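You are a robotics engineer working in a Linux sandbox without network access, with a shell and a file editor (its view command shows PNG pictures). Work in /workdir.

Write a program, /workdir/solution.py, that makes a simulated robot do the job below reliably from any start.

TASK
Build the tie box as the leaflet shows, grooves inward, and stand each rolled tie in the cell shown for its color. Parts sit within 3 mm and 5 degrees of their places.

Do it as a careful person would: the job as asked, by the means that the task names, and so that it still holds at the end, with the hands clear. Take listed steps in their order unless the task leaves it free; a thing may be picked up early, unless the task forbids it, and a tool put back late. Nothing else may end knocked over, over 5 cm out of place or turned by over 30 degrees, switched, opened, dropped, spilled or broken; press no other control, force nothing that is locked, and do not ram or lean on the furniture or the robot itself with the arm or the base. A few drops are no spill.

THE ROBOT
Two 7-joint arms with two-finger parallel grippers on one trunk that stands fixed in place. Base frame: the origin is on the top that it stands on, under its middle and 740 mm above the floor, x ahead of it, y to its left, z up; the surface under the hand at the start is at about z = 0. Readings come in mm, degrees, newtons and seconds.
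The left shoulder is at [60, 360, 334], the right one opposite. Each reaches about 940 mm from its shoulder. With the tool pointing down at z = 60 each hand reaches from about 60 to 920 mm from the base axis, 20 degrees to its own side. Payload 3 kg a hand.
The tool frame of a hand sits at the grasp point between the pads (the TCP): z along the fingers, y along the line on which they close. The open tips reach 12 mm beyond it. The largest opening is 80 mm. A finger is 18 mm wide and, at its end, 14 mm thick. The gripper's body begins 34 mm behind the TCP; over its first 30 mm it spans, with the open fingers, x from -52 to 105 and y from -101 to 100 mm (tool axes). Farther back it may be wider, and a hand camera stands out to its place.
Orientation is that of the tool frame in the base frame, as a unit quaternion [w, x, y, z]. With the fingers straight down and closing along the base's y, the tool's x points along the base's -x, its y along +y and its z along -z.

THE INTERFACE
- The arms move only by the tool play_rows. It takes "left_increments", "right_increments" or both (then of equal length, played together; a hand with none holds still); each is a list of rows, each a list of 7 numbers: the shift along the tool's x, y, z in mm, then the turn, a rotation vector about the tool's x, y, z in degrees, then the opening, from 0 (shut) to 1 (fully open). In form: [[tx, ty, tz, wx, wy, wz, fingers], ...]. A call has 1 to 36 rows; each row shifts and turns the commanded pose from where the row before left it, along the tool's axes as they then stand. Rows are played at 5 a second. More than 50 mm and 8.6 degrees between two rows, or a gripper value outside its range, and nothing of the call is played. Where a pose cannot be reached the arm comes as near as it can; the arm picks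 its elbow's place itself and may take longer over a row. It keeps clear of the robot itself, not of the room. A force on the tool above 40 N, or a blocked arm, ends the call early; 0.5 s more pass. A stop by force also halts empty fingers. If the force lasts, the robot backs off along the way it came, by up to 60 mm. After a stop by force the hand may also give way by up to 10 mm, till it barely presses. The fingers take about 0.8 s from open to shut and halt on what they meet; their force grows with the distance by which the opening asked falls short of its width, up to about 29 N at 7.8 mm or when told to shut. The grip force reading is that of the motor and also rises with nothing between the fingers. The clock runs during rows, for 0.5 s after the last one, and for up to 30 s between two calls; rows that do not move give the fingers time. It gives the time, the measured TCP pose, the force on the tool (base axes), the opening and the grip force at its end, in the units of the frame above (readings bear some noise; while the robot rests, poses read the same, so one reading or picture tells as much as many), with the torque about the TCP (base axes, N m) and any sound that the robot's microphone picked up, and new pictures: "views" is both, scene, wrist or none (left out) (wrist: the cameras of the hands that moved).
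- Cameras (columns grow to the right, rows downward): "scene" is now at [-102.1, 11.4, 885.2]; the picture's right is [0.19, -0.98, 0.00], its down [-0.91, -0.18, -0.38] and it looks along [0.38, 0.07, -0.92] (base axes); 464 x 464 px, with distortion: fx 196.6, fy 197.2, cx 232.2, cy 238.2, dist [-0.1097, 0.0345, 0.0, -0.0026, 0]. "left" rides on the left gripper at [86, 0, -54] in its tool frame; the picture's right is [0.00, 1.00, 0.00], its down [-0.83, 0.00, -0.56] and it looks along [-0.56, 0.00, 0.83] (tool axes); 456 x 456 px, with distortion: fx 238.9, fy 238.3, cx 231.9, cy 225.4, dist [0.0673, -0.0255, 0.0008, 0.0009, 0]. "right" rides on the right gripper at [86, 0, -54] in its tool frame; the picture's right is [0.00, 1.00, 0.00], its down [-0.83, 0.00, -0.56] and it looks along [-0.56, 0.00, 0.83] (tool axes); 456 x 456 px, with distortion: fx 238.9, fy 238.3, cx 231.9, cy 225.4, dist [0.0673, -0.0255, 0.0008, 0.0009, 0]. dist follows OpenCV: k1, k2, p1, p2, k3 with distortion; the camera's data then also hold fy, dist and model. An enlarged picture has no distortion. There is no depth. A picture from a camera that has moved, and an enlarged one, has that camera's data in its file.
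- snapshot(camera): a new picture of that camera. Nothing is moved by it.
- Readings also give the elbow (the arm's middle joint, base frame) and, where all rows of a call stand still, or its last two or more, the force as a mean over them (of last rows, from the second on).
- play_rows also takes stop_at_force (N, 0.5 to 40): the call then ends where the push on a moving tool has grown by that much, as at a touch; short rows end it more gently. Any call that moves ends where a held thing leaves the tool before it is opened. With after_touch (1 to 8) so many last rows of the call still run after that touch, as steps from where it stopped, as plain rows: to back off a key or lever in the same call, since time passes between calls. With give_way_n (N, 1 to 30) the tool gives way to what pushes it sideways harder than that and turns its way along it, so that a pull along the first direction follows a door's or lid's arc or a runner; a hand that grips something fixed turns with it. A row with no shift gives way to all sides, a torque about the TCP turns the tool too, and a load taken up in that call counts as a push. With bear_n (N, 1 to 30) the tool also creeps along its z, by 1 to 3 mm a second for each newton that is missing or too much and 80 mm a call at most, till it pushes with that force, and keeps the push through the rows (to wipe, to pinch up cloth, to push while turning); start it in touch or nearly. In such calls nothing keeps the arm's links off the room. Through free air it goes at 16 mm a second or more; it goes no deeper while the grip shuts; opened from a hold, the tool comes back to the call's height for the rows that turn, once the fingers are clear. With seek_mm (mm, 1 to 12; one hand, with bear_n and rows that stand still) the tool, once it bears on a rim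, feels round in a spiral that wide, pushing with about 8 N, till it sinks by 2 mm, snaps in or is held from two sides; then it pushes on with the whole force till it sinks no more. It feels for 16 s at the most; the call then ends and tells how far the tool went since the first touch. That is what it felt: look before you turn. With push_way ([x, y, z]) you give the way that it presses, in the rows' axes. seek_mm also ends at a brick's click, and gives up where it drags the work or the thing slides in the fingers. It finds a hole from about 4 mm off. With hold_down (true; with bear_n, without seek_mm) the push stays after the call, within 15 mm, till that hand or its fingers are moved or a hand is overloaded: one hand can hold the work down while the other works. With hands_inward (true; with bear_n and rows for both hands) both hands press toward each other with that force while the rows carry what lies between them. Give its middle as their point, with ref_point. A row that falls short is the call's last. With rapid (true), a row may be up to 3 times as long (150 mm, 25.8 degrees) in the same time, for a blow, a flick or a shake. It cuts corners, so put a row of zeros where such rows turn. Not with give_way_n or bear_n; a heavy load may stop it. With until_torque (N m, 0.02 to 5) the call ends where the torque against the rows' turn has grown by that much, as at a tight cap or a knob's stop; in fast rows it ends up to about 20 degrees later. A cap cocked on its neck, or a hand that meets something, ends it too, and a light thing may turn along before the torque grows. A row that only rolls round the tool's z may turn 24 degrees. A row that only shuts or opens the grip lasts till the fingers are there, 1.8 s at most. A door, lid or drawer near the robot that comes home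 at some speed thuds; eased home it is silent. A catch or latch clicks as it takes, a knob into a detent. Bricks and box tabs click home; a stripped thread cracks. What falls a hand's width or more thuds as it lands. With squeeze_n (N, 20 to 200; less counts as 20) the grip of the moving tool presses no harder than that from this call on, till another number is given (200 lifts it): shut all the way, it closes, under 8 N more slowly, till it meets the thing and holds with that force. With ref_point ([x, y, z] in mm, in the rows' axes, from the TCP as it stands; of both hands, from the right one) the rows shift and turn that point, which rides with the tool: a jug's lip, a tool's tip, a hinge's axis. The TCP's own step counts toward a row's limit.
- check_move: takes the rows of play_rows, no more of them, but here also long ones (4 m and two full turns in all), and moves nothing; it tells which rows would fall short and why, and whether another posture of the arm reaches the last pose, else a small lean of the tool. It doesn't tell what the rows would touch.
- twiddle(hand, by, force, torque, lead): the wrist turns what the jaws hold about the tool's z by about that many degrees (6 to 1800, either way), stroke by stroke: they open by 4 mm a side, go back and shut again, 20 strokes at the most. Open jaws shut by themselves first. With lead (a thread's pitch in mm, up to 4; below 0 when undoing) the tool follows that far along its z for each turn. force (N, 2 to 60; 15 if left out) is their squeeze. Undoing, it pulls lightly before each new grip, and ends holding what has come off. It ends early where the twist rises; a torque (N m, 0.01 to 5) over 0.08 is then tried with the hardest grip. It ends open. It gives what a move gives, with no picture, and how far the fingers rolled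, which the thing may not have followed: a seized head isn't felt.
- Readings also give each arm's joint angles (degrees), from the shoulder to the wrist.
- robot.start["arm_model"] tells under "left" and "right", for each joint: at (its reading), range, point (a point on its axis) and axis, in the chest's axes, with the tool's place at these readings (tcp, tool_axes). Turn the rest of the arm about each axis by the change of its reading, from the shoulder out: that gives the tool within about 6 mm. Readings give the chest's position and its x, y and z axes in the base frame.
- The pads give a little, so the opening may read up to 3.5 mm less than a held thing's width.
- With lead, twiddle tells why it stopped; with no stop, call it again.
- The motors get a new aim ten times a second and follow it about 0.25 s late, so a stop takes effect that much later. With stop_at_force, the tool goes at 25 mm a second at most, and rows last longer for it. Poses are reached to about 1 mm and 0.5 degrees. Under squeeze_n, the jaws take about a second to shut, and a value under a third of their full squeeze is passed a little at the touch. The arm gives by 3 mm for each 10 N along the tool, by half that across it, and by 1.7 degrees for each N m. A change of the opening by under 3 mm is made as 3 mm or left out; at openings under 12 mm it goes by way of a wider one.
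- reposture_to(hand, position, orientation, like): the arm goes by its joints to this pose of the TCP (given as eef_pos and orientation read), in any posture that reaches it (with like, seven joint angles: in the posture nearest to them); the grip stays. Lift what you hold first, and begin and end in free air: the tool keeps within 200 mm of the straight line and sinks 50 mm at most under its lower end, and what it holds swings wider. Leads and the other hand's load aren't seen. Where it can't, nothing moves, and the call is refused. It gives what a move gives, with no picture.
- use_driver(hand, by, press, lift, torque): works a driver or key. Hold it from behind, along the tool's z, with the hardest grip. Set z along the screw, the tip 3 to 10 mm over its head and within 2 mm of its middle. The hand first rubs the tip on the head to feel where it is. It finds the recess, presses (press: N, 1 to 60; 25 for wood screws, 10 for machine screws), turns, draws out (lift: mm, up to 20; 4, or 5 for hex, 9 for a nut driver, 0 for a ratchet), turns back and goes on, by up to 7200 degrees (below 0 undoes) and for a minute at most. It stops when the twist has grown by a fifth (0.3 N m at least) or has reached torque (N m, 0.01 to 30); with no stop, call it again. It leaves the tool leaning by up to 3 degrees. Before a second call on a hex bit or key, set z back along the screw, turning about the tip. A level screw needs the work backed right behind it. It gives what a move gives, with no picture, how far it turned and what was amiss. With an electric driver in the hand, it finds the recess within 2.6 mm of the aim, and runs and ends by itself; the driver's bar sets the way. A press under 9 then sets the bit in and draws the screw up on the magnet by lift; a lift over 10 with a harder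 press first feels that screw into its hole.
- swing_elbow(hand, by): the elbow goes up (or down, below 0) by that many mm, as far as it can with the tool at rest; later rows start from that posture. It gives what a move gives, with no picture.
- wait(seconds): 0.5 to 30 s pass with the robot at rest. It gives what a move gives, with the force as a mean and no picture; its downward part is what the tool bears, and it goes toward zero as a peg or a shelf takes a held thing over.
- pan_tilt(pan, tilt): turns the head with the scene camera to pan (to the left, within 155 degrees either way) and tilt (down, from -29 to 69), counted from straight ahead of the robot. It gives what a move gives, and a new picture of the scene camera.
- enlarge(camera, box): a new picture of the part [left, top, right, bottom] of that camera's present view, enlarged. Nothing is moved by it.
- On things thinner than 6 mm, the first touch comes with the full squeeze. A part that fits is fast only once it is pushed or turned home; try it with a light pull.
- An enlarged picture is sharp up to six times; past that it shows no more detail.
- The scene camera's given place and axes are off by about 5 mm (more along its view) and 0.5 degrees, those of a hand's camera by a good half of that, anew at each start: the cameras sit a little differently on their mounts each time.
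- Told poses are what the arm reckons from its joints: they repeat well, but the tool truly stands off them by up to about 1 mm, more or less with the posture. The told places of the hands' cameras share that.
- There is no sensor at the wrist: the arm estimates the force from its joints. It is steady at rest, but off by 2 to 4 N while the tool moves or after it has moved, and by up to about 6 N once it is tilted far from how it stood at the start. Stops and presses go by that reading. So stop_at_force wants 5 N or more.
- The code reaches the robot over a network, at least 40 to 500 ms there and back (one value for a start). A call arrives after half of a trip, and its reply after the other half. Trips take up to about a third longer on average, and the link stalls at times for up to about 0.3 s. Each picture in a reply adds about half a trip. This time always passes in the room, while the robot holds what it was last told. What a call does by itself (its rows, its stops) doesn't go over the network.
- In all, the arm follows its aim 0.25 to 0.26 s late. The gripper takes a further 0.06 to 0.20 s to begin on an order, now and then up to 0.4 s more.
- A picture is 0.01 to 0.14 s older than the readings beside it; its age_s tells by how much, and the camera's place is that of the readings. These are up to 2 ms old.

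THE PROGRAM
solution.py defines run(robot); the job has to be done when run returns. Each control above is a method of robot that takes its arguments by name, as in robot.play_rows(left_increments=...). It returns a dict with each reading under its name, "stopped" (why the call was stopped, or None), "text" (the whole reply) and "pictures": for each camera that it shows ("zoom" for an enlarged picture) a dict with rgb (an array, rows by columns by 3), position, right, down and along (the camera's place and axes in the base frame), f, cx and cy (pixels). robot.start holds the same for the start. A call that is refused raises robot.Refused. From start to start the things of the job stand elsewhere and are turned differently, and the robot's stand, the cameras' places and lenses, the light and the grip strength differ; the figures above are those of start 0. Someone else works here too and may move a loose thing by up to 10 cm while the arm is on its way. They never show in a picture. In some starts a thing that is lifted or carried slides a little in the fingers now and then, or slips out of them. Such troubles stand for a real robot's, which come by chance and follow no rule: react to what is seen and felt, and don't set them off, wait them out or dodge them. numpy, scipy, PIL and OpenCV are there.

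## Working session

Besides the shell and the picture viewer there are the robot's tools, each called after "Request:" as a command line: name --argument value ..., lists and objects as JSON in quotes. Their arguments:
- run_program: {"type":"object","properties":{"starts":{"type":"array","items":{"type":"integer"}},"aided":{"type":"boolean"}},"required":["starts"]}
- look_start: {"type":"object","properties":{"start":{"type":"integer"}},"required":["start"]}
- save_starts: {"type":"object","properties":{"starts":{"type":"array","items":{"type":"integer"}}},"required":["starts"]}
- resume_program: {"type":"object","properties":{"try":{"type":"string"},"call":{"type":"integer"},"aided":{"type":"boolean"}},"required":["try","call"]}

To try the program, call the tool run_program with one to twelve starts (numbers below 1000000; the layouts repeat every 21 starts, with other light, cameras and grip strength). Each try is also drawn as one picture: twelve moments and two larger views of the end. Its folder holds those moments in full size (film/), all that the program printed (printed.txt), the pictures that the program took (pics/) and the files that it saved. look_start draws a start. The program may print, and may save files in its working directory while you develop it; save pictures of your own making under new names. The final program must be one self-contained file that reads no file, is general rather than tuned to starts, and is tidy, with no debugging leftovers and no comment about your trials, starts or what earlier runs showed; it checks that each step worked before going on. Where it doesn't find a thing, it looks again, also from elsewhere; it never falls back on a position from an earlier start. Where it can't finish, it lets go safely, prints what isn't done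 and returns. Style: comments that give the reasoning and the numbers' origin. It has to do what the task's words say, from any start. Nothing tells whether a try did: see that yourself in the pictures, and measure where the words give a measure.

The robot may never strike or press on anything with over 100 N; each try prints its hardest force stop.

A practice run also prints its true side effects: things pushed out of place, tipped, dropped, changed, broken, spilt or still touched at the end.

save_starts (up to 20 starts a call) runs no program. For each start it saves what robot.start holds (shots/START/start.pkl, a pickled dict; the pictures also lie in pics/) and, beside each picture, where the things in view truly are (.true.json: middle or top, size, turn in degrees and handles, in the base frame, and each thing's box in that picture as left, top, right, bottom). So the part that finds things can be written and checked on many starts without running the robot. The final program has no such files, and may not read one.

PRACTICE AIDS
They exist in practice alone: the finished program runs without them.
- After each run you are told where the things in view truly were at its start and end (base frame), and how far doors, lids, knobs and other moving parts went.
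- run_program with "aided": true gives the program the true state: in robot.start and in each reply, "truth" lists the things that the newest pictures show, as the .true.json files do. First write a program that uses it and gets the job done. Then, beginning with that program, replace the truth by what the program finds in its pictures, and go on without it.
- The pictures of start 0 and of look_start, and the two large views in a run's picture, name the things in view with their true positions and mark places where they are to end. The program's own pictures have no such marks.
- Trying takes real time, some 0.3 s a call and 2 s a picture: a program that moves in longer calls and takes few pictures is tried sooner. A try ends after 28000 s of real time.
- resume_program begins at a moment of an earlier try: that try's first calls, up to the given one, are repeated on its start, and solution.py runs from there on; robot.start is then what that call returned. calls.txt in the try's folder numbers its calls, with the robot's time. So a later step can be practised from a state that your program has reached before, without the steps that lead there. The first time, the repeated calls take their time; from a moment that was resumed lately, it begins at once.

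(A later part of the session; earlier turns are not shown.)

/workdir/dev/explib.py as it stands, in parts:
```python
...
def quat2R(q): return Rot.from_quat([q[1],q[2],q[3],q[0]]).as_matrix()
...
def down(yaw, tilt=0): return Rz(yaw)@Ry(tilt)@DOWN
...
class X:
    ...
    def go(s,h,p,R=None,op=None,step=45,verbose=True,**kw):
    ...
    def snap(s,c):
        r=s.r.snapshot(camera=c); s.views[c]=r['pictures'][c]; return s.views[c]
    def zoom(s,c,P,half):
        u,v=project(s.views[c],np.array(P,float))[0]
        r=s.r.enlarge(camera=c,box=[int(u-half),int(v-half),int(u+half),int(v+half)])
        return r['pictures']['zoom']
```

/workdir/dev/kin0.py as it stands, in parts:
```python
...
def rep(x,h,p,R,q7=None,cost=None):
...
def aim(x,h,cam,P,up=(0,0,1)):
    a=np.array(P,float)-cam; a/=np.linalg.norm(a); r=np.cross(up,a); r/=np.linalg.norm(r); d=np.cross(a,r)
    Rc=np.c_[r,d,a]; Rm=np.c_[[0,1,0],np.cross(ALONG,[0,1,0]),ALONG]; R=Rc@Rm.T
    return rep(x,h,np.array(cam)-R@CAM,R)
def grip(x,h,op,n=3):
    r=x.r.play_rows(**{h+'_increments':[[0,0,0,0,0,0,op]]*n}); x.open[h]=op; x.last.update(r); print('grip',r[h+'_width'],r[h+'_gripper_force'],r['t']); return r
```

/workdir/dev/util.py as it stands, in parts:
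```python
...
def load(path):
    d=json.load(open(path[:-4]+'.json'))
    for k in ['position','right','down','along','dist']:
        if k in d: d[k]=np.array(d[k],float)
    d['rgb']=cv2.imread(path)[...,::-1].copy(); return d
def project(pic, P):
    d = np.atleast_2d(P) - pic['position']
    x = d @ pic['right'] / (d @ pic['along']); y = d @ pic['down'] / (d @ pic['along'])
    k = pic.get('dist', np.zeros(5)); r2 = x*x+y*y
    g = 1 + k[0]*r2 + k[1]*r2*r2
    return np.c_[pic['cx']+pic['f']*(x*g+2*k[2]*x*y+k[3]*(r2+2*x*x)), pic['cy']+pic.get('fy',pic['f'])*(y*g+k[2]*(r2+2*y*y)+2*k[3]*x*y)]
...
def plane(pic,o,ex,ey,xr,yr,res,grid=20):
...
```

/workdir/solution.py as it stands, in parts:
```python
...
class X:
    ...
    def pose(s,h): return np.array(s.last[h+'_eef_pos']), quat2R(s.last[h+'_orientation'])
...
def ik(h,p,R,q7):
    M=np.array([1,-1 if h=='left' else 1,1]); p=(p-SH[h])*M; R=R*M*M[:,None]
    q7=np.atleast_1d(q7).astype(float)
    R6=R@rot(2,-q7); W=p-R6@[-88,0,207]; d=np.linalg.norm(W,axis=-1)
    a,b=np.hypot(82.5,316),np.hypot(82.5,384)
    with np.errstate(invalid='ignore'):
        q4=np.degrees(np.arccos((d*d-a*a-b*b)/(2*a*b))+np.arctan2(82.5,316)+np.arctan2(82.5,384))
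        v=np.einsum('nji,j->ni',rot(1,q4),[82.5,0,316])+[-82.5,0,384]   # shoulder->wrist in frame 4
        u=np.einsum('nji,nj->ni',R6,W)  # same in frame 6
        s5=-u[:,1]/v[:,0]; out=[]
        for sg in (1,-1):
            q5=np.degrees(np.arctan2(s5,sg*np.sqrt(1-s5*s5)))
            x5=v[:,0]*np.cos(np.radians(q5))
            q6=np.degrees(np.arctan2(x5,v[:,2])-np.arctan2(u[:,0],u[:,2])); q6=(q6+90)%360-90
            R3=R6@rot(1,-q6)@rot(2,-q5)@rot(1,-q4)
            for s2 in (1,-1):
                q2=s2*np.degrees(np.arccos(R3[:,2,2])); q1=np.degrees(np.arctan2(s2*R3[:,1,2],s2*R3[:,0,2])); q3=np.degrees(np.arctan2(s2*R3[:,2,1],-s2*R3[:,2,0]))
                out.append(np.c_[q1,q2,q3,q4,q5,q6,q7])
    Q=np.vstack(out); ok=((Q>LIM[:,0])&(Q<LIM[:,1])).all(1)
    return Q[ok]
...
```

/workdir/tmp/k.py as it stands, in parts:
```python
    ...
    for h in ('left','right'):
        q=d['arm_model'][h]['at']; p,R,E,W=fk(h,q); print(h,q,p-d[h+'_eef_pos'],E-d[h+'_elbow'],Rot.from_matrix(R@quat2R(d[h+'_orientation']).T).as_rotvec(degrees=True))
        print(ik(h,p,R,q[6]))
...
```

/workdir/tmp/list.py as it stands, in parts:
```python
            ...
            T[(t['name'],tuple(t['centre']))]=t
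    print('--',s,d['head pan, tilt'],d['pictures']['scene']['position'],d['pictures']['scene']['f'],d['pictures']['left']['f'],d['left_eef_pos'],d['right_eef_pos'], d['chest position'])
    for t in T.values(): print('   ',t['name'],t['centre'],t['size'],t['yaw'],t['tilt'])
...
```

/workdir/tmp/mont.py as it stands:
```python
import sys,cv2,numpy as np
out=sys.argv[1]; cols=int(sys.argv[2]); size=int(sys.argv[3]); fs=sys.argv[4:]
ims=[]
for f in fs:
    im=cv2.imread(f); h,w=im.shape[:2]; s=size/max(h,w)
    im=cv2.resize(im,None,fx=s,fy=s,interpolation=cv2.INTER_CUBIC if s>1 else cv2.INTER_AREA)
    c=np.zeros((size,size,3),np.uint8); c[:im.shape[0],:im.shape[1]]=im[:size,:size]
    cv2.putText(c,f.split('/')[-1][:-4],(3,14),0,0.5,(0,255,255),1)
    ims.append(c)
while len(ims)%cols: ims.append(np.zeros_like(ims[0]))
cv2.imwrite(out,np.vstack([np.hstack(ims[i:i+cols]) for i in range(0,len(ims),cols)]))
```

View /workdir/tmp/a.png

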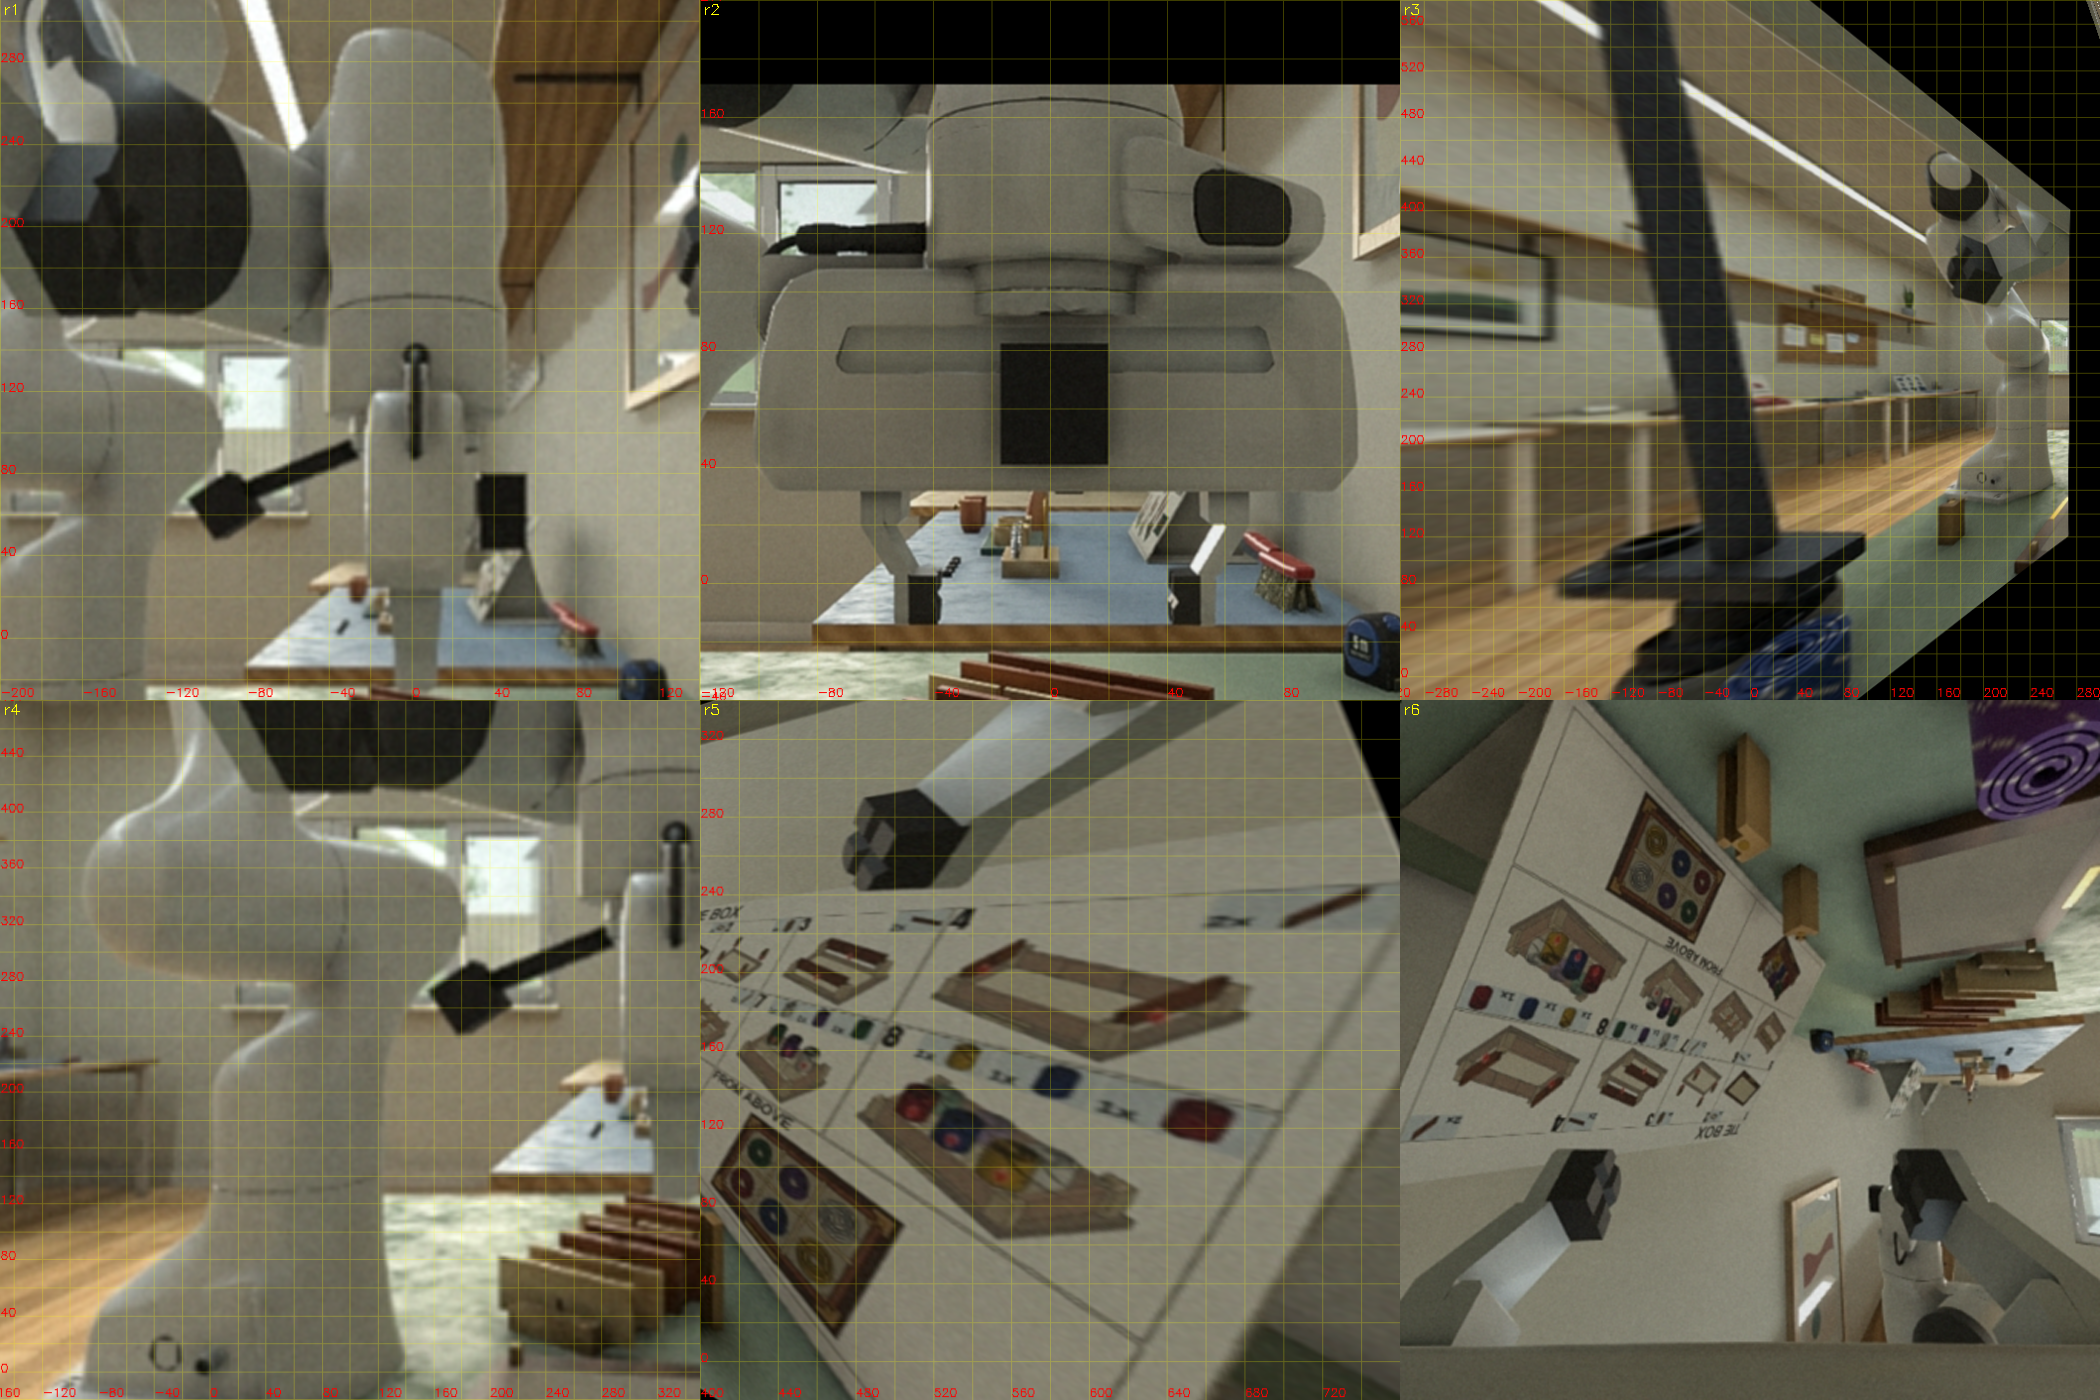

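```bash
cd /workdir; cat dev/explib.py dev/kin0.py > solution.py; cat >> solution.py <<'E'
def run(robot):
    x=X(robot)
    rep(x,'right',[450,-300,330],down(0))
    rep(x,'left',[400,450,300],down(0))
    rep(x,'right',[400,-100,300],down(10))
    rep(x,'right',[405,-29,150],down(10))
    x.go('right',[405,-29,50],op=.6); x.snap('right'); grip(x,'right',0)
    x.go('right',[380,-29,200]); x.snap('right'); x.zoom('right',[380,-29,185],60)
    R=np.c_[[0,0,1],[1,0,0],[0,1,0]].astype(float)
    rep(x,'right',[350,0,250],R)
    aim(x,'left',[360,200,270],[350,50,250]); x.snap('left'); x.zoom('left',[350,50,250],38)
    aim(x,'left',[350,200,310],[350,50,250]); x.snap('left'); x.zoom('left',[350,50,250],38)
    rep(x,'left',[400,450,300],down(0))
    rep(x,'right',[350,0,200],down(10))
    def play(rows):
        r=robot.play_rows(right_increments=[list(map(float,w))+[0] for w in rows]); x.last.update(r)
        return np.r_[r['right_eef_pos'],Rot.from_matrix(quat2R(r['right_orientation'])@down(10).T).as_rotvec(degrees=True)]-[350,0,200,0,0,0]
    Z=[0,0,0,0,0,0]
    print('start',play([Z]))
    rng=np.random.default_rng(0)
    R=down(10)
    print('updown')
    for i in range(5): print(play([[0,0,-10,0,0,0],[0,0,10,0,0,0]]), play([Z]))
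    print('updown slow')
    for i in range(3): print(play([[0,0,-6,0,0,0]]+[[0,0,2,0,0,0]]*3))
    print('dither')
    for i in range(5):
        u=rng.choice([-1,1],6)*[1,1,1,.4,.4,.4]; amps=[0,2,-1.5,1,-.7,.4,-.2,0]
        print(play([u*(b-a) for a,b in zip(amps,amps[1:])]))
    print('same side approach, with offsets in y of 0.2 steps')
    u=np.array([1.5,1.5,-3,0,0,.8])
    for i in range(8):
        print(i*.2+.2,play([u+[0,.2,0,0,0,0],Z,-u/2,-u/2]))
    print('descend 1 mm steps')
    for i in range(6): print(play([[0,0,1,0,0,0]]))
    r=robot.wait(seconds=3); print(r['right_eef_pos'])
E
```

```text
(no output)
```

Request:
run_program --starts '[2]'

```text
start 2: the program ran to its end; ended at 79 s after 53 calls; force stops 0; side effects: tb post3 is still touched; picture: runs/007_start2/film.png
truly, at the start (base frame, mm): tie box base middle [281.0, 215.0, 16.0], turned -97.0 degrees; corner post middle [419.0, 96.0, 30.0], turned 21.0 degrees; corner post middle [44.0, 165.0, 30.0], turned 89.0 degrees; corner post middle [301.0, -216.0, 30.0], turned 149.0 degrees; corner post middle [405.0, -29.0, 30.0], turned -80.0 degrees; long wall middle [360.0, 601.0, 33.0], turned -34.0 degrees; long wall middle [340.0, 571.0, 33.0], turned -34.0 degrees; long divider middle [320.0, 541.0, 31.0], turned -34.0 degrees; short wall middle [299.0, 511.0, 33.0], turned -34.0 degrees; short wall middle [279.0, 481.0, 33.0], turned -34.0 degrees; cross divider middle [259.0, 452.0, 31.0], turned -34.0 degrees; cross divider middle [239.0, 422.0, 31.0], turned -34.0 degrees; red silk tie middle [234.0, -325.0, 38.0], turned 16.0 degrees; blue silk tie middle [104.0, -47.0, 38.0], turned -120.0 degrees; yellow silk tie middle [268.0, -111.0, 38.0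], turned -99.0 degrees; green silk tie middle [161.0, -160.0, 38.0], turned -88.0 degrees
truly, at the end (base frame, mm): tie box base middle [281.0, 215.0, 16.0], turned -97.0 degrees; corner post middle [419.0, 96.0, 30.0], turned 21.0 degrees; corner post middle [44.0, 165.0, 30.0], turned 89.0 degrees; corner post middle [301.0, -216.0, 30.0], turned 149.0 degrees; corner post middle [351.0, 1.0, 174.0], turned -80.0 degrees; long wall middle [360.0, 601.0, 33.0], turned -34.0 degrees; long wall middle [340.0, 571.0, 33.0], turned -34.0 degrees; long divider middle [320.0, 541.0, 31.0], turned -34.0 degrees; short wall middle [299.0, 511.0, 33.0], turned -34.0 degrees; short wall middle [279.0, 481.0, 33.0], turned -34.0 degrees; cross divider middle [259.0, 452.0, 31.0], turned -34.0 degrees; cross divider middle [239.0, 422.0, 31.0], turned -34.0 degrees; red silk tie middle [234.0, -325.0, 38.0], turned 16.0 degrees; blue silk tie middle [104.0, -47.0, 38.0], turned -120.0 degrees; yellow silk tie middle [268.0, -111.0, 38.0], turned -99.0 degrees; green silk tie middle [161.0, -160.0, 38.0], turned -88.0 degrees
   9.] err [ 0.2 -0.1  0.4] None 2.5
rep [400 450 300] [-15. -33.   0. 156.   0.  58. -15.] err [-0.1  0.5 -0.2] None 4.1
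rep [ 400 -100  300] [ 36. -18.   1. 143.   1.  55.  27.] err [-0.2 -0.1  0.2] None 5.7
rep [405 -29 150] [ 49.   6.  -5. 142.   1.  32.  33.] err [ 0.3  0.  -0.1] None 7.4
right go [405. -29.  50.] err [ 0.  -0.3 -0.2] [ 0.11  0.01 -0.11] q [48.3, 21.8, -3.7, 140.4, 4.6, 17.9, 30.6] F [-0.9, 1.5, 1.4] w 47.9 None t 8.8
grip 23.9 28.2 10.9
right go [380. -29. 200.] err [0.1 0.2 0.1] [0. 0. 0.] q [50.4, -2.8, -4.4, 143.9, -0.4, 38.8, 36.4] F [-0.4, 0.9, -0.3] w 23.9 None t 12.5
rep [350   0 250] [-11.  -2.  42. 158. 119.  80.  21.] err [0.4 0.3 0.3] None 17.0
rep [353.52 102.74 298.48] [  31.  -32.   -3.  162.   65.   47. -111.] err [ 0.18 -0.14 -0.48] None 20.2
rep [350.    98.52 313.66] [ 36. -35.  -1. 161.  43.  41. -85.] err [-0.3  -0.22 -0.16] None 22.5
rep [400 450 300] [-15. -33.   0. 156.   0.  58. -15.] err [-0.3  0.3  0.3] None 25.9
rep [350   0 200] [ 48.  -3.   3. 144.   0.  39.  41.] err [-0.5 -0.   0. ] None 29.7
start [-0.5   0.1   0.    0.    0.   -0.24]
updown
[-0.3  -0.2   0.3   0.    0.   -0.24] [-0.3  -0.3   0.4   0.    0.   -0.24]
[-0.4  -0.2   0.1   0.    0.   -0.24] [-0.3  -0.3  -0.1   0.    0.   -0.24]
[-0.4  -0.3   0.2   0.    0.   -0.24] [-0.4  -0.4   0.2   0.    0.   -0.24]
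[ 0.   -0.1  -0.1   0.    0.   -0.24] [ 0.   -0.2  -0.1   0.    0.   -0.24]
[ 0.   -0.1  -0.2   0.    0.   -0.24] [-0.1  -0.2  -0.1   0.    0.   -0.24]
updown slow
[ 0.1   0.1  -0.5   0.    0.   -0.24]
[ 0.    0.    0.3   0.    0.   -0.24]
[-0.2  -0.1  -0.1   0.    0.   -0.24]
dither
[ 0.1  -0.1  -0.2  -0.24  0.09 -0.02]
[ 0.2   0.    0.   -0.11 -0.01 -0.02]
[-0.1  -0.2   0.   -0.1  -0.12 -0.02]
[ 0.4   0.    0.    0.12 -0.1   0.1 ]
[-0.4  -0.5   0.2  -0.12  0.1  -0.13]
same side approach, with offsets in y of 0.2 steps
0.2 [ 0.5   0.2  -0.1  -0.13  0.22 -0.13]
0.4 [ 0.1   0.4   0.1  -0.12  0.1  -0.13]
0.6000000000000001 [ 0.2   0.1   0.4  -0.12  0.1  -0.13]
0.8 [-0.2   0.5  -0.1  -0.12  0.1  -0.02]
1.0 [ 0.2   0.7  -0.2  -0.12  0.1  -0.02]
1.2 [ 0.3   0.4   0.2  -0.12  0.1  -0.02]
1.4000000000000001 [ 0.8   0.7  -0.3  -0.24  0.09 -0.36]
1.6 [ 0.3   0.8  -0.4  -0.24  0.09 -0.36]
descend 1 mm steps
[ 0.4   0.6  -1.3  -0.24  0.09 -0.36]
[ 0.6   0.9  -2.5  -0.24  0.09 -0.36]
[ 0.6   0.9  -2.3  -0.24  0.09 -0.36]
[ 0.6   0.8  -3.9  -0.24  0.09 -0.36]
[ 0.5   0.8  -5.2  -0.24  0.09 -0.36]
[ 0.5   1.   -6.3  -0.24  0.09 -0.36]
[350.5, 1.0, 193.8]
```

```bash
cd /workdir; cat > tmp/m.py <<'E'
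import sys,glob; sys.path.insert(0,'dev')
from util import *
fs=sorted(glob.glob('runs/007_start2/pics/*.png')); print([f[-14:] for f in fs])
p=load(fs[-1]); cv2.imwrite('tmp/r1.png',plane(p,[350,56,250],[1,0,0],[0,0,1],(-20,20),(-20,20),.08,grid=2))
E
python3 tmp/m.py; python3 tmp/mont.py tmp/a.png 3 500 $(ls runs/007_start2/pics/*.png | sed -n '4,6p;8p;10p') tmp/r1.png
```

```text
['s/000_left.png', '/000_right.png', '/000_scene.png', '/007_right.png', '/011_right.png', 's/012_zoom.png', 's/016_left.png', 's/017_zoom.png', 's/020_left.png', 's/021_zoom.png']
```

View /workdir/tmp/a.png

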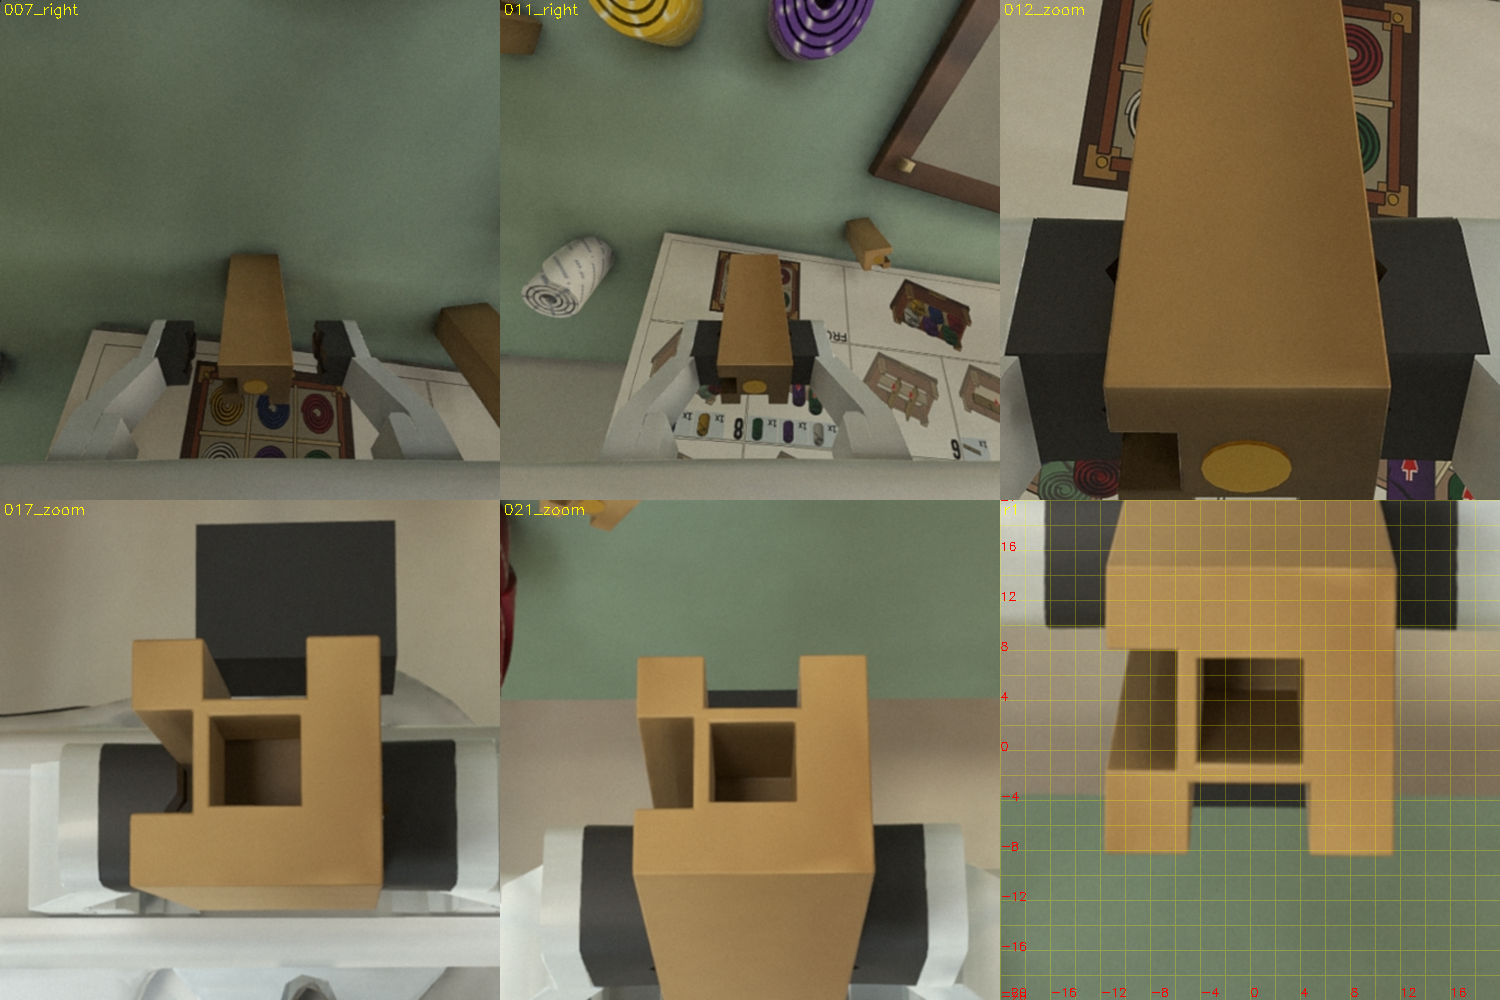

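```bash
cd /workdir; mkdir -p src
cat > src/a_head.py <<'E'
"""Builds the tie box of the leaflet and stands the six ties in their cells.

All lengths are in mm and all angles in degrees.  Poses are 4 x 4 matrices in the robot's base frame.
"""
import itertools

import cv2
import numpy as np
from scipy import ndimage
from scipy.spatial.transform import Rotation


class Trouble(Exception):
    """A step did not work; the caller looks again and retries, or gives up."""


# ---------------------------------------------------------------------------------------------- poses

def rot(axis, angle):
    """Rotation matrices about axis 0, 1 or 2, for one angle or an array of them."""
    a = np.radians(angle)
    i, j = (axis + 1) % 3, (axis + 2) % 3
    R = np.zeros(np.shape(a) + (3, 3))
    R[..., axis, axis] = 1
    R[..., i, i] = R[..., j, j] = np.cos(a)
    R[..., j, i] = np.sin(a)
    R[..., i, j] = -np.sin(a)
    return R


def frame(position=(0, 0, 0), R=np.eye(3)):
    T = np.eye(4)
    T[:3, :3], T[:3, 3] = R, position
    return T


def upright(x, y, z=0, yaw=0):
    return frame((x, y, z), rot(2, yaw))


def raised(T, dz):
    return frame((0, 0, dz)) @ T


def inv(T):
    return frame(-T[:3, :3].T @ T[:3, 3], T[:3, :3].T)


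def apply(T, points):
    return np.asarray(points, float) @ T[:3, :3].T + T[:3, 3]


def motion(v):
    """The pose of a shift v[:3] and a rotation vector v[3:]."""
    return frame(v[:3], Rotation.from_rotvec(v[3:], degrees=True).as_matrix())


def difference(A, B):
    """Shift and rotation vector that lead from pose A to pose B, in A's axes."""
    D = inv(A) @ B
    return np.r_[D[:3, 3], Rotation.from_matrix(D[:3, :3]).as_rotvec(degrees=True)]


def yaw_of(T):
    return np.degrees(np.arctan2(T[1, 0], T[0, 0]))


def tilt_of(T):
    return np.degrees(np.arccos(np.clip(T[2, 2], -1, 1)))


def norm(v):
    return np.linalg.norm(v, axis=-1)


class Solid:
    """A box of half sizes `half` round `pose`, its upright edges rounded by `radius` (so also a cylinder)."""

    def __init__(self, pose, half, radius=0):
        self.pose, self.half, self.radius = pose, np.array(half, float), radius

    def moved(self, T):
        return Solid(T @ self.pose, self.half, self.radius)

    def distance(self, points):
        d = np.abs((points - self.pose[:3, 3]) @ self.pose[:3, :3]) - self.half
        a, b = d[..., 0] + self.radius, d[..., 1] + self.radius
        side = np.hypot(np.maximum(a, 0), np.maximum(b, 0)) + np.minimum(np.maximum(a, b), 0) - self.radius
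        return np.hypot(np.maximum(side, 0), np.maximum(d[..., 2], 0)) + np.minimum(np.maximum(side, d[..., 2]), 0)

    def hides(self, eye, points, grow):
        """Whether the box, grown by `grow`, lies between the eye and each point."""
        start = (eye - self.pose[:3, 3]) @ self.pose[:3, :3]
        way = (points - eye) @ self.pose[:3, :3] + 1e-9
        t0, t1 = (-self.half - grow - start) / way, (self.half + grow - start) / way
        enter, leave = np.minimum(t0, t1).max(-1), np.maximum(t0, t1).min(-1)
        return (enter < leave) & (enter < 1) & (leave > 0)


def block(xs, ys, zs, radius=0):
    """The solid between the given bounds."""
    bounds = np.array([xs, ys, zs], float)
    return Solid(frame(bounds.mean(1)), np.abs(bounds[:, 1] - bounds[:, 0]) / 2, radius)
E
cat > src/b_arm.py <<'E'


# ---------------------------------------------------------------------------------------------- the arms

# Link lengths as robot.start["arm_model"] gives them; the left arm is the mirror image of the right one.
UPPER_ARM = np.array([82.5, 0, 316])
FOREARM = np.array([-82.5, 0, 384])
WRIST_TO_TCP = np.array([-88., 0, 207])
FINGERS_DOWN = np.diag([-1., 1, -1])

# The links as spheres (x, y, z, radius), sized from side views of one arm taken by the other hand's camera.
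# Each entry: the joint whose axes they turn with, the point they hang from, the spheres.
LINKS = [
    (0, 'shoulder', [(0, y, 0, 60) for y in (-65, 0, 65)] + [(0, y, -70, 56) for y in (-30, 30)]),
    (2, 'shoulder', [(0, 0, 75, 66), (0, 0, 140, 58), (0, 0, 200, 58), (35, 0, 260, 70)]),
    (3, 'elbow', [(0, -55, 0, 58), (0, 55, 0, 58), (-45, 0, 45, 68), (-82, 0, 105, 58), (-82, 0, 165, 56)]),
    (4, 'wrist', [(0, 45, -165, 44), (0, 72, -110, 40), (0, 78, -55, 42), (0, 68, 0, 50)]),
    (5, 'wrist', [(0, -5, 0, 52), (-45, 0, 15, 48), (-88, 0, -48, 44), (-88, 0, 0, 46), (-88, 0, 45, 46)]),
]
LINK_RADII = np.array([sphere[3] for _, _, spheres in LINKS for sphere in spheres], float)
SHOULDER_SPHERES = slice(0, 5)
INNER_SPHERES = slice(0, 9)        # shoulder and upper arm, which the folded wrist and the hand can meet
OUTER_SPHERES = slice(14, None)    # from the middle of the forearm to the wrist
GRIPPER = np.array(
    [(0, 0, -135, 46), (0, -70, -125, 26), (0, 70, -125, 26)]                                   # flange, knob, cable
    + [(0, y, z, 22) for y in np.linspace(-80, 80, 7) for z in (-56, -88)]                      # body
    + [(-43, -9, -52, 10), (-43, 9, -52, 10), (-40, 0, -68, 17)]                                # box on its back
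    + [(93, 0, -63, 18), (65, 0, -77, 9), (42, 0, -86, 9)], float)                              # camera and stalk


def hand_spheres(width):
    """The gripper with its fingers at that opening, in the tool frame."""
    finger = [(3, 7, 5, 7), (-3, 7, 5, 7), (0, 8, -3, 8), (0, 14, -14, 9), (0, 17, -26, 10)]
    return np.vstack([GRIPPER, [(x, side * (width / 2 + y), z, r) for x, y, z, r in finger for side in (-1, 1)]])


def hand_blocks(width):
    """What of the gripper can hide things from its own camera, in the tool frame."""
    blocks = [block((-23, 23), (-103, 103), (-110, -33))]
    for side in (-1, 1):
        for half, y0, y1, z0, z1 in (9.5, 0, 15, -6, 12), (10.5, 4, 20, -14, -5), (11.5, 9, 26, -34, -14):
            blocks.append(block((-half, half), (side * (width / 2 + y0), side * (width / 2 + y1)), (z0, z1)))
    return blocks


class Arm:
    """Kinematics of one arm.  Postures are arrays of seven joint angles, or stacks of them."""

    def __init__(self, name, start):
        model = start['arm_model'][name]
        self.side = 1 if name == 'left' else -1
        self.mirror = np.array([1, -self.side, 1])
        self.shoulder = np.array(start['chest position']) + model['point'][0]
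        self.limits = np.array(model['range'])

    def chain(self, q):
        R, axes = np.eye(3), []
        for joint in range(7):
            R = R @ rot(1 if joint % 2 else 2, q[..., joint])
            axes.append(R)
        elbow = axes[2] @ UPPER_ARM
        return axes, {'shoulder': 0 * elbow, 'elbow': elbow, 'wrist': elbow + axes[3] @ FOREARM}

    def tool(self, q):
        axes, points = self.chain(q)
        T = np.zeros(q.shape[:-1] + (4, 4))
        T[..., :3, :3] = axes[6] * self.mirror * self.mirror[:, None]
        T[..., :3, 3] = self.shoulder + (points['wrist'] + axes[5] @ WRIST_TO_TCP) * self.mirror
        T[..., 3, 3] = 1
        return T

    def link_centres(self, q):
        axes, points = self.chain(q)
        centres = [points[origin][..., None, :] + np.array(spheres, float)[:, :3] @ np.swapaxes(axes[joint], -1, -2)
                   for joint, origin, spheres in LINKS]
        return self.shoulder + np.concatenate(centres, -2) * self.mirror

    def slack(self, q):
        """How far each joint is from the nearer end of its range."""
        return np.minimum(q - self.limits[:, 0], self.limits[:, 1] - q)

    def postures(self, T, step=3):
        """All postures that put the tool at T, one set for every `step` degrees of the last joint.

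        That joint fixes the wrist's place; the distance from the shoulder then gives the elbow's bend,
        and the direction of the shoulder as the wrist sees it gives the two other wrist joints.
        """
        q7 = np.arange(*self.limits[6], step)
        R6 = T[:3, :3] * self.mirror * self.mirror[:, None] @ rot(2, -q7)
        wrist = (T[:3, 3] - self.shoulder) * self.mirror - R6 @ WRIST_TO_TCP
        a, b = norm(UPPER_ARM), norm(FOREARM)
        bent = np.arctan2(UPPER_ARM[0], UPPER_ARM[2]) - np.arctan2(FOREARM[0], FOREARM[2])
        found = []
        with np.errstate(invalid='ignore'):
            q4 = np.degrees(np.arccos((norm(wrist) ** 2 - a * a - b * b) / (2 * a * b)) + bent)
            v = UPPER_ARM @ rot(1, q4) + FOREARM
            u = np.einsum('nji,nj->ni', R6, wrist)
            sine = -u[:, 1] / v[:, 0]
            for cosine in np.sqrt(1 - sine ** 2), -np.sqrt(1 - sine ** 2):
                q5 = np.degrees(np.arctan2(sine, cosine))
                q6 = (np.degrees(np.arctan2(v[:, 0] * cosine, v[:, 2]) - np.arctan2(u[:, 0], u[:, 2])) + 90) % 360 - 90
                R3 = R6 @ rot(1, -q6) @ rot(2, -q5) @ rot(1, -q4)
                for s in (1, -1):
                    q1 = np.degrees(np.arctan2(s * R3[:, 1, 2], s * R3[:, 0, 2]))
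                    q2 = s * np.degrees(np.arccos(R3[:, 2, 2]))
                    q3 = np.degrees(np.arctan2(s * R3[:, 2, 1], -s * R3[:, 2, 0]))
                    found.append(np.c_[q1, q2, q3, q4, q5, q6, q7])
            found = np.vstack(found)
            return found[self.slack(found).min(1) > 3]

    def follow(self, q, poses):
        """The postures that least joint motion gives along a line of tool poses, much as the robot picks them."""
        path = []
        for T in poses:
            for _ in range(3):
                here = self.tool(q + np.vstack([np.zeros(7), 0.01 * np.eye(7)]))
                moves = inv(here[0]) @ np.concatenate([T[None], here[1:]])
                # 3 mm of shift count as much as one degree of turn.
                v = np.c_[moves[:, :3, 3] / 3, Rotation.from_matrix(moves[:, :3, :3]).as_rotvec(degrees=True)]
                J = v[1:].T / 0.01
                q = q + J.T @ np.linalg.solve(J @ J.T + 1e-4 * np.eye(6), v[0])
            path.append(q if norm(v[0]) < 1 else q * np.nan)
        return np.array(path)

    def strain(self, q):
        """A cost that prefers the elbow up over the line from shoulder to wrist and all joints off their ends."""
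        axes, points = self.chain(q)
        swing = np.degrees(np.abs(np.arcsin(axes[3][..., 2, 1])))
        flipped = np.maximum(np.abs(q[..., 2]) - 70, 0) + np.maximum(np.abs(q[..., 4]) - 70, 0)
        low = np.maximum(150 - points['elbow'][..., 2], 0)
        return 0.5 * swing + 0.5 * flipped + 0.2 * low + 3 * np.maximum(14 - self.slack(q), 0).sum(-1)

    def foot(self):
        """The arm's fixed column and mounting plate."""
        at = frame((*self.shoulder[:2], 0))
        return [block((-58, 58), (-58, 58), (0, 230), 58).moved(at),
                block((-150, 68), (-70, 70), (0, 100), 66).moved(at),
                block((-160, 76), (-92, 92), (0, 20), 70).moved(at)]


# The scene camera's mast: a drum, a platform on it, and a pole that leans back by 11 degrees.
MAST = [block((-48, 48), (-48, 48), (0, 110), 48), block((-110, 78), (-28, 28), (95, 135)),
        block((-20, 20), (-20, 20), (0, 800), 20).moved(frame((-5, 0, 120), rot(1, -11)))]


class Space:
    """Tells how freely one arm can stand and move among the things, with what its hand holds."""

    def __init__(self, arm, things, body, other_arm, width, load=None):
        self.arm, self.things, self.body, self.other_arm = arm, things, body, other_arm
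        self.hand = hand_spheres(width)
        self.load = np.zeros((0, 4)) if load is None else load

    @staticmethod
    def gap(centres, radii, solids):
        gaps = np.full(centres.shape[:-2], 1e3)
        if centres.shape[-2]:
            low, high = centres.reshape(-1, 3).min(0), centres.reshape(-1, 3).max(0)
            for solid in solids:
                at = solid.pose[:3, 3]
                if norm(at - np.clip(at, low, high)) < norm(solid.half) + radii.max() + 60:
                    gaps = np.minimum(gaps, (solid.distance(centres) - radii).min(-1))
        return gaps

    @staticmethod
    def sphere_gap(centres, radii, others, other_radii):
        squares = ((centres ** 2).sum(-1)[..., None] + (others ** 2).sum(-1)[..., None, :]
                   - 2 * centres @ np.swapaxes(others, -1, -2))
        return (np.sqrt(np.abs(squares)) - radii[:, None] - other_radii).min((-1, -2))

    def tool_spheres(self, T, with_load):
        spheres = np.vstack([self.hand, self.load]) if with_load else self.hand
        return spheres[:, :3] @ np.swapaxes(T[..., :3, :3], -1, -2) + T[..., None, :3, 3], spheres[:, 3]

    def hand_gap(self, T, with_load=True):
        """Distance of the hand at the pose or poses T from the things on the table."""
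        return self.gap(*self.tool_spheres(T, with_load), self.things)

    def arm_gap(self, q):
        """Distance of the links from everything, and of the hand from the robot itself."""
        links = self.arm.link_centres(q)
        hand, hand_radii = self.tool_spheres(self.arm.tool(q), True)
        moving = slice(SHOULDER_SPHERES.stop, None)
        outer = np.concatenate([links[..., OUTER_SPHERES, :], hand], -2)
        outer_radii = np.r_[LINK_RADII[OUTER_SPHERES], hand_radii]
        whole, whole_radii = np.concatenate([links, hand], -2), np.r_[LINK_RADII, hand_radii]
        return np.min([
            self.gap(links[..., moving, :], LINK_RADII[moving], self.things + self.body),
            self.gap(hand, hand_radii, self.body),
            self.gap(outer, outer_radii, self.arm.foot()),
            self.sphere_gap(outer, outer_radii, links[..., INNER_SPHERES, :], LINK_RADII[INNER_SPHERES]),
            self.sphere_gap(hand, hand_radii, links[..., 12:17, :], LINK_RADII[12:17]) + 10,
            self.sphere_gap(whole, whole_radii, self.other_arm[:, :3], self.other_arm[:, 3])], axis=0)

    def best_postures(self, T, count, near=None):
        """Up to `count` clearly different, clear postures for the tool pose T, with their costs, best first."""
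        q = self.arm.postures(T)
        cost = self.arm.strain(q)
        if near is not None and len(q):
            cost = cost + 0.1 * np.abs(q - near).max(1)
        order = np.argsort(cost)[:60]
        q, cost = q[order], cost[order]
        if len(q):
            gap = self.arm_gap(q)
            cost = np.where(gap > ARM_GAP, cost + 1.5 * np.maximum(35 - gap, 0), np.inf)
        chosen = []
        for i in np.argsort(cost):
            if np.isfinite(cost[i]) and len(chosen) < count and all(np.abs(q[i] - c).max() > 15 for _, c in chosen):
                chosen.append((cost[i], q[i]))
        return chosen

    def free_line(self, a, b, arm_gap, hand_gap):
        q = np.linspace(a, b, int(np.abs(b - a).max() / 1.5) + 2)
        return all(self.hand_gap(self.arm.tool(part)).min() > hand_gap and self.arm_gap(part).min() > arm_gap
                   for part in (q[::6], q))

    def route(self, start, goal):
        """Postures from start to goal between which all joints can turn evenly without touching anything."""
        ends = np.array([start, goal])
        arm_gap = min(25, self.arm_gap(ends).min() - 4)
        hand_gap = min(30, self.hand_gap(self.arm.tool(ends)).min() - 4)

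        def free(a, b):
            return self.free_line(a, b, arm_gap, hand_gap)

        if free(start, goal):
            return [goal]
        # Grow a tree from either end till they meet; stepping aside means mostly going up and over.
        random = np.random.default_rng(0)
        trees = [[[start]], [[goal]]]
        for attempt in range(1200):
            tree, other = trees[attempt % 2], trees[1 - attempt % 2]
            spread = 10 + attempt / 15
            aim = start + random.random() * (goal - start) + spread * random.normal((0, -.5, 0, -1, 0, 1.2, 0), 1)
            aim = np.clip(aim, self.arm.limits[:, 0] + 8, self.arm.limits[:, 1] - 8)
            branch = min(tree, key=lambda path: norm(path[-1] - aim))
            aim = branch[-1] + (aim - branch[-1]) * min(1, 45 / np.abs(aim - branch[-1]).max())
            if not free(branch[-1], aim):
                continue
            tree.append(branch + [aim])
            meeting = min(other, key=lambda path: norm(path[-1] - aim))
            if free(aim, meeting[-1]):
                path = (tree[-1] + meeting[::-1])[::-1 if attempt % 2 else 1]
                short = [0]
                while short[-1] < len(path) - 1:
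                    short.append(next(j for j in range(len(path) - 1, short[-1], -1)
                                      if j == short[-1] + 1 or free(path[short[-1]], path[j])))
                return [path[j] for j in short[1:]]
        raise Trouble('no free way for the arm')


ARM_GAP = 12    # least distance of the arm from anything; the spheres are good to about half of that
E
cat > tmp/t.py <<'E'
exec(open('src/a_head.py').read()+open('src/b_arm.py').read())
import pickle,time
np.set_printoptions(precision=1,suppress=True,linewidth=150)
d=pickle.load(open('shots/2/start.pkl','rb'))
L,R=Arm('left',d),Arm('right',d)
print(L.tool(np.array(d['left_joint angles'])),d['left_eef_pos'])
# compare follow with the robot's own choice
for q0,dz,q1 in [([49,6,-5,142,1,32,33],-100,[48.3,21.8,-3.7,140.4,4.6,17.9,30.6]),([67.8,23.9,11.0,142.2,-17.8,15.2,-25.5],151,[59.3,-0.6,22.7,144.4,0.3,36.0,-38.9]),([78.7,9,-4.7,138,1.2,33,-9.5],-118,[78.2,26.3,-3.3,136.4,4.9,17.4,-12.4])]:
    q0=np.array(q0,float); T=R.tool(q0); t=time.time()
    print(R.follow(q0,[raised(T,z) for z in np.linspace(0,dz,5)[1:]])[-1],q1,time.time()-t)
# overlay
import sys; sys.path.insert(0,'dev'); import util
for f,ql,qr in [('runs/006_start2/pics/005_right.png',[34.9,-23.3,3.4,164.9,2.2,38.4,36.4],None),('runs/006_start2/pics/017_right.png',[-15,-33,0,156,0,58,-15],None),('runs/003_start2/pics/000_scene.png',d['left_joint angles'],d['right_joint angles'])]:
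    p=util.load(f); im=cv2.resize(p['rgb'][...,::-1],None,fx=2,fy=2)
    for A,q in ((L,ql),(R,qr)):
        if q is None: continue
        q=np.array(q,float); h=hand_spheres(80)
        C=np.vstack([A.link_centres(q),apply(A.tool(q),h[:,:3])]); r=np.r_[LINK_RADII,h[:,3]]
        for c,rr in zip(C,r):
            v=c-p['position']; 
            if v@p['along']<60: continue
            a=np.cross(v,[1,2,3]);a/=norm(a);b=np.cross(v,a);b/=norm(b);t=np.linspace(0,6.283,30)[:,None]
            cv2.polylines(im,[(util.project(p,c+rr*(a*np.cos(t)+b*np.sin(t)))*2).astype(np.int32)],True,(0,0,255),1)
    for s in MAST+L.foot()+R.foot():
        P=np.array(list(itertools.product((-1,1),repeat=3)))*s.half
        for i in range(8):
            for j in range(i):
                if bin(i^j).count('1')==1:
                    Q=apply(s.pose,np.linspace(P[i],P[j],20)); v=Q-p['position']; Q=Q[v@p['along']>0.6*norm(v)]
                    if len(Q)>1: cv2.polylines(im,[(util.project(p,Q)*2).astype(np.int32)],False,(0,255,255),1)
    cv2.imwrite('tmp/o_'+f[-13:],im if qr is not None else im[::-1,::-1])
E
rm -f tmp/o_*; python3 tmp/t.py; python3 tmp/mont.py tmp/a.png 3 640 tmp/o_*
```

```text
[[ -1.   -0.   -0.  436.3]
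 [ -0.    1.   -0.  337.8]
 [  0.   -0.   -1.  348.5]
 [  0.    0.    0.    1. ]] [435.8, 337.7, 348.0]
[ 48.   21.5  -3.5 140.7   4.1  17.9  30.7] [48.3, 21.8, -3.7, 140.4, 4.6, 17.9, 30.6] 0.0024924278259277344
[ 59.3  -0.6  22.7 144.2   0.1  36.6 -38.7] [59.3, -0.6, 22.7, 144.4, 0.3, 36.0, -38.9] 0.0018808841705322266
[ 77.5  26.6  -3.  135.9   4.1  17.5 -11.6] [78.2, 26.3, -3.3, 136.4, 4.9, 17.4, -12.4] 0.0017547607421875
```

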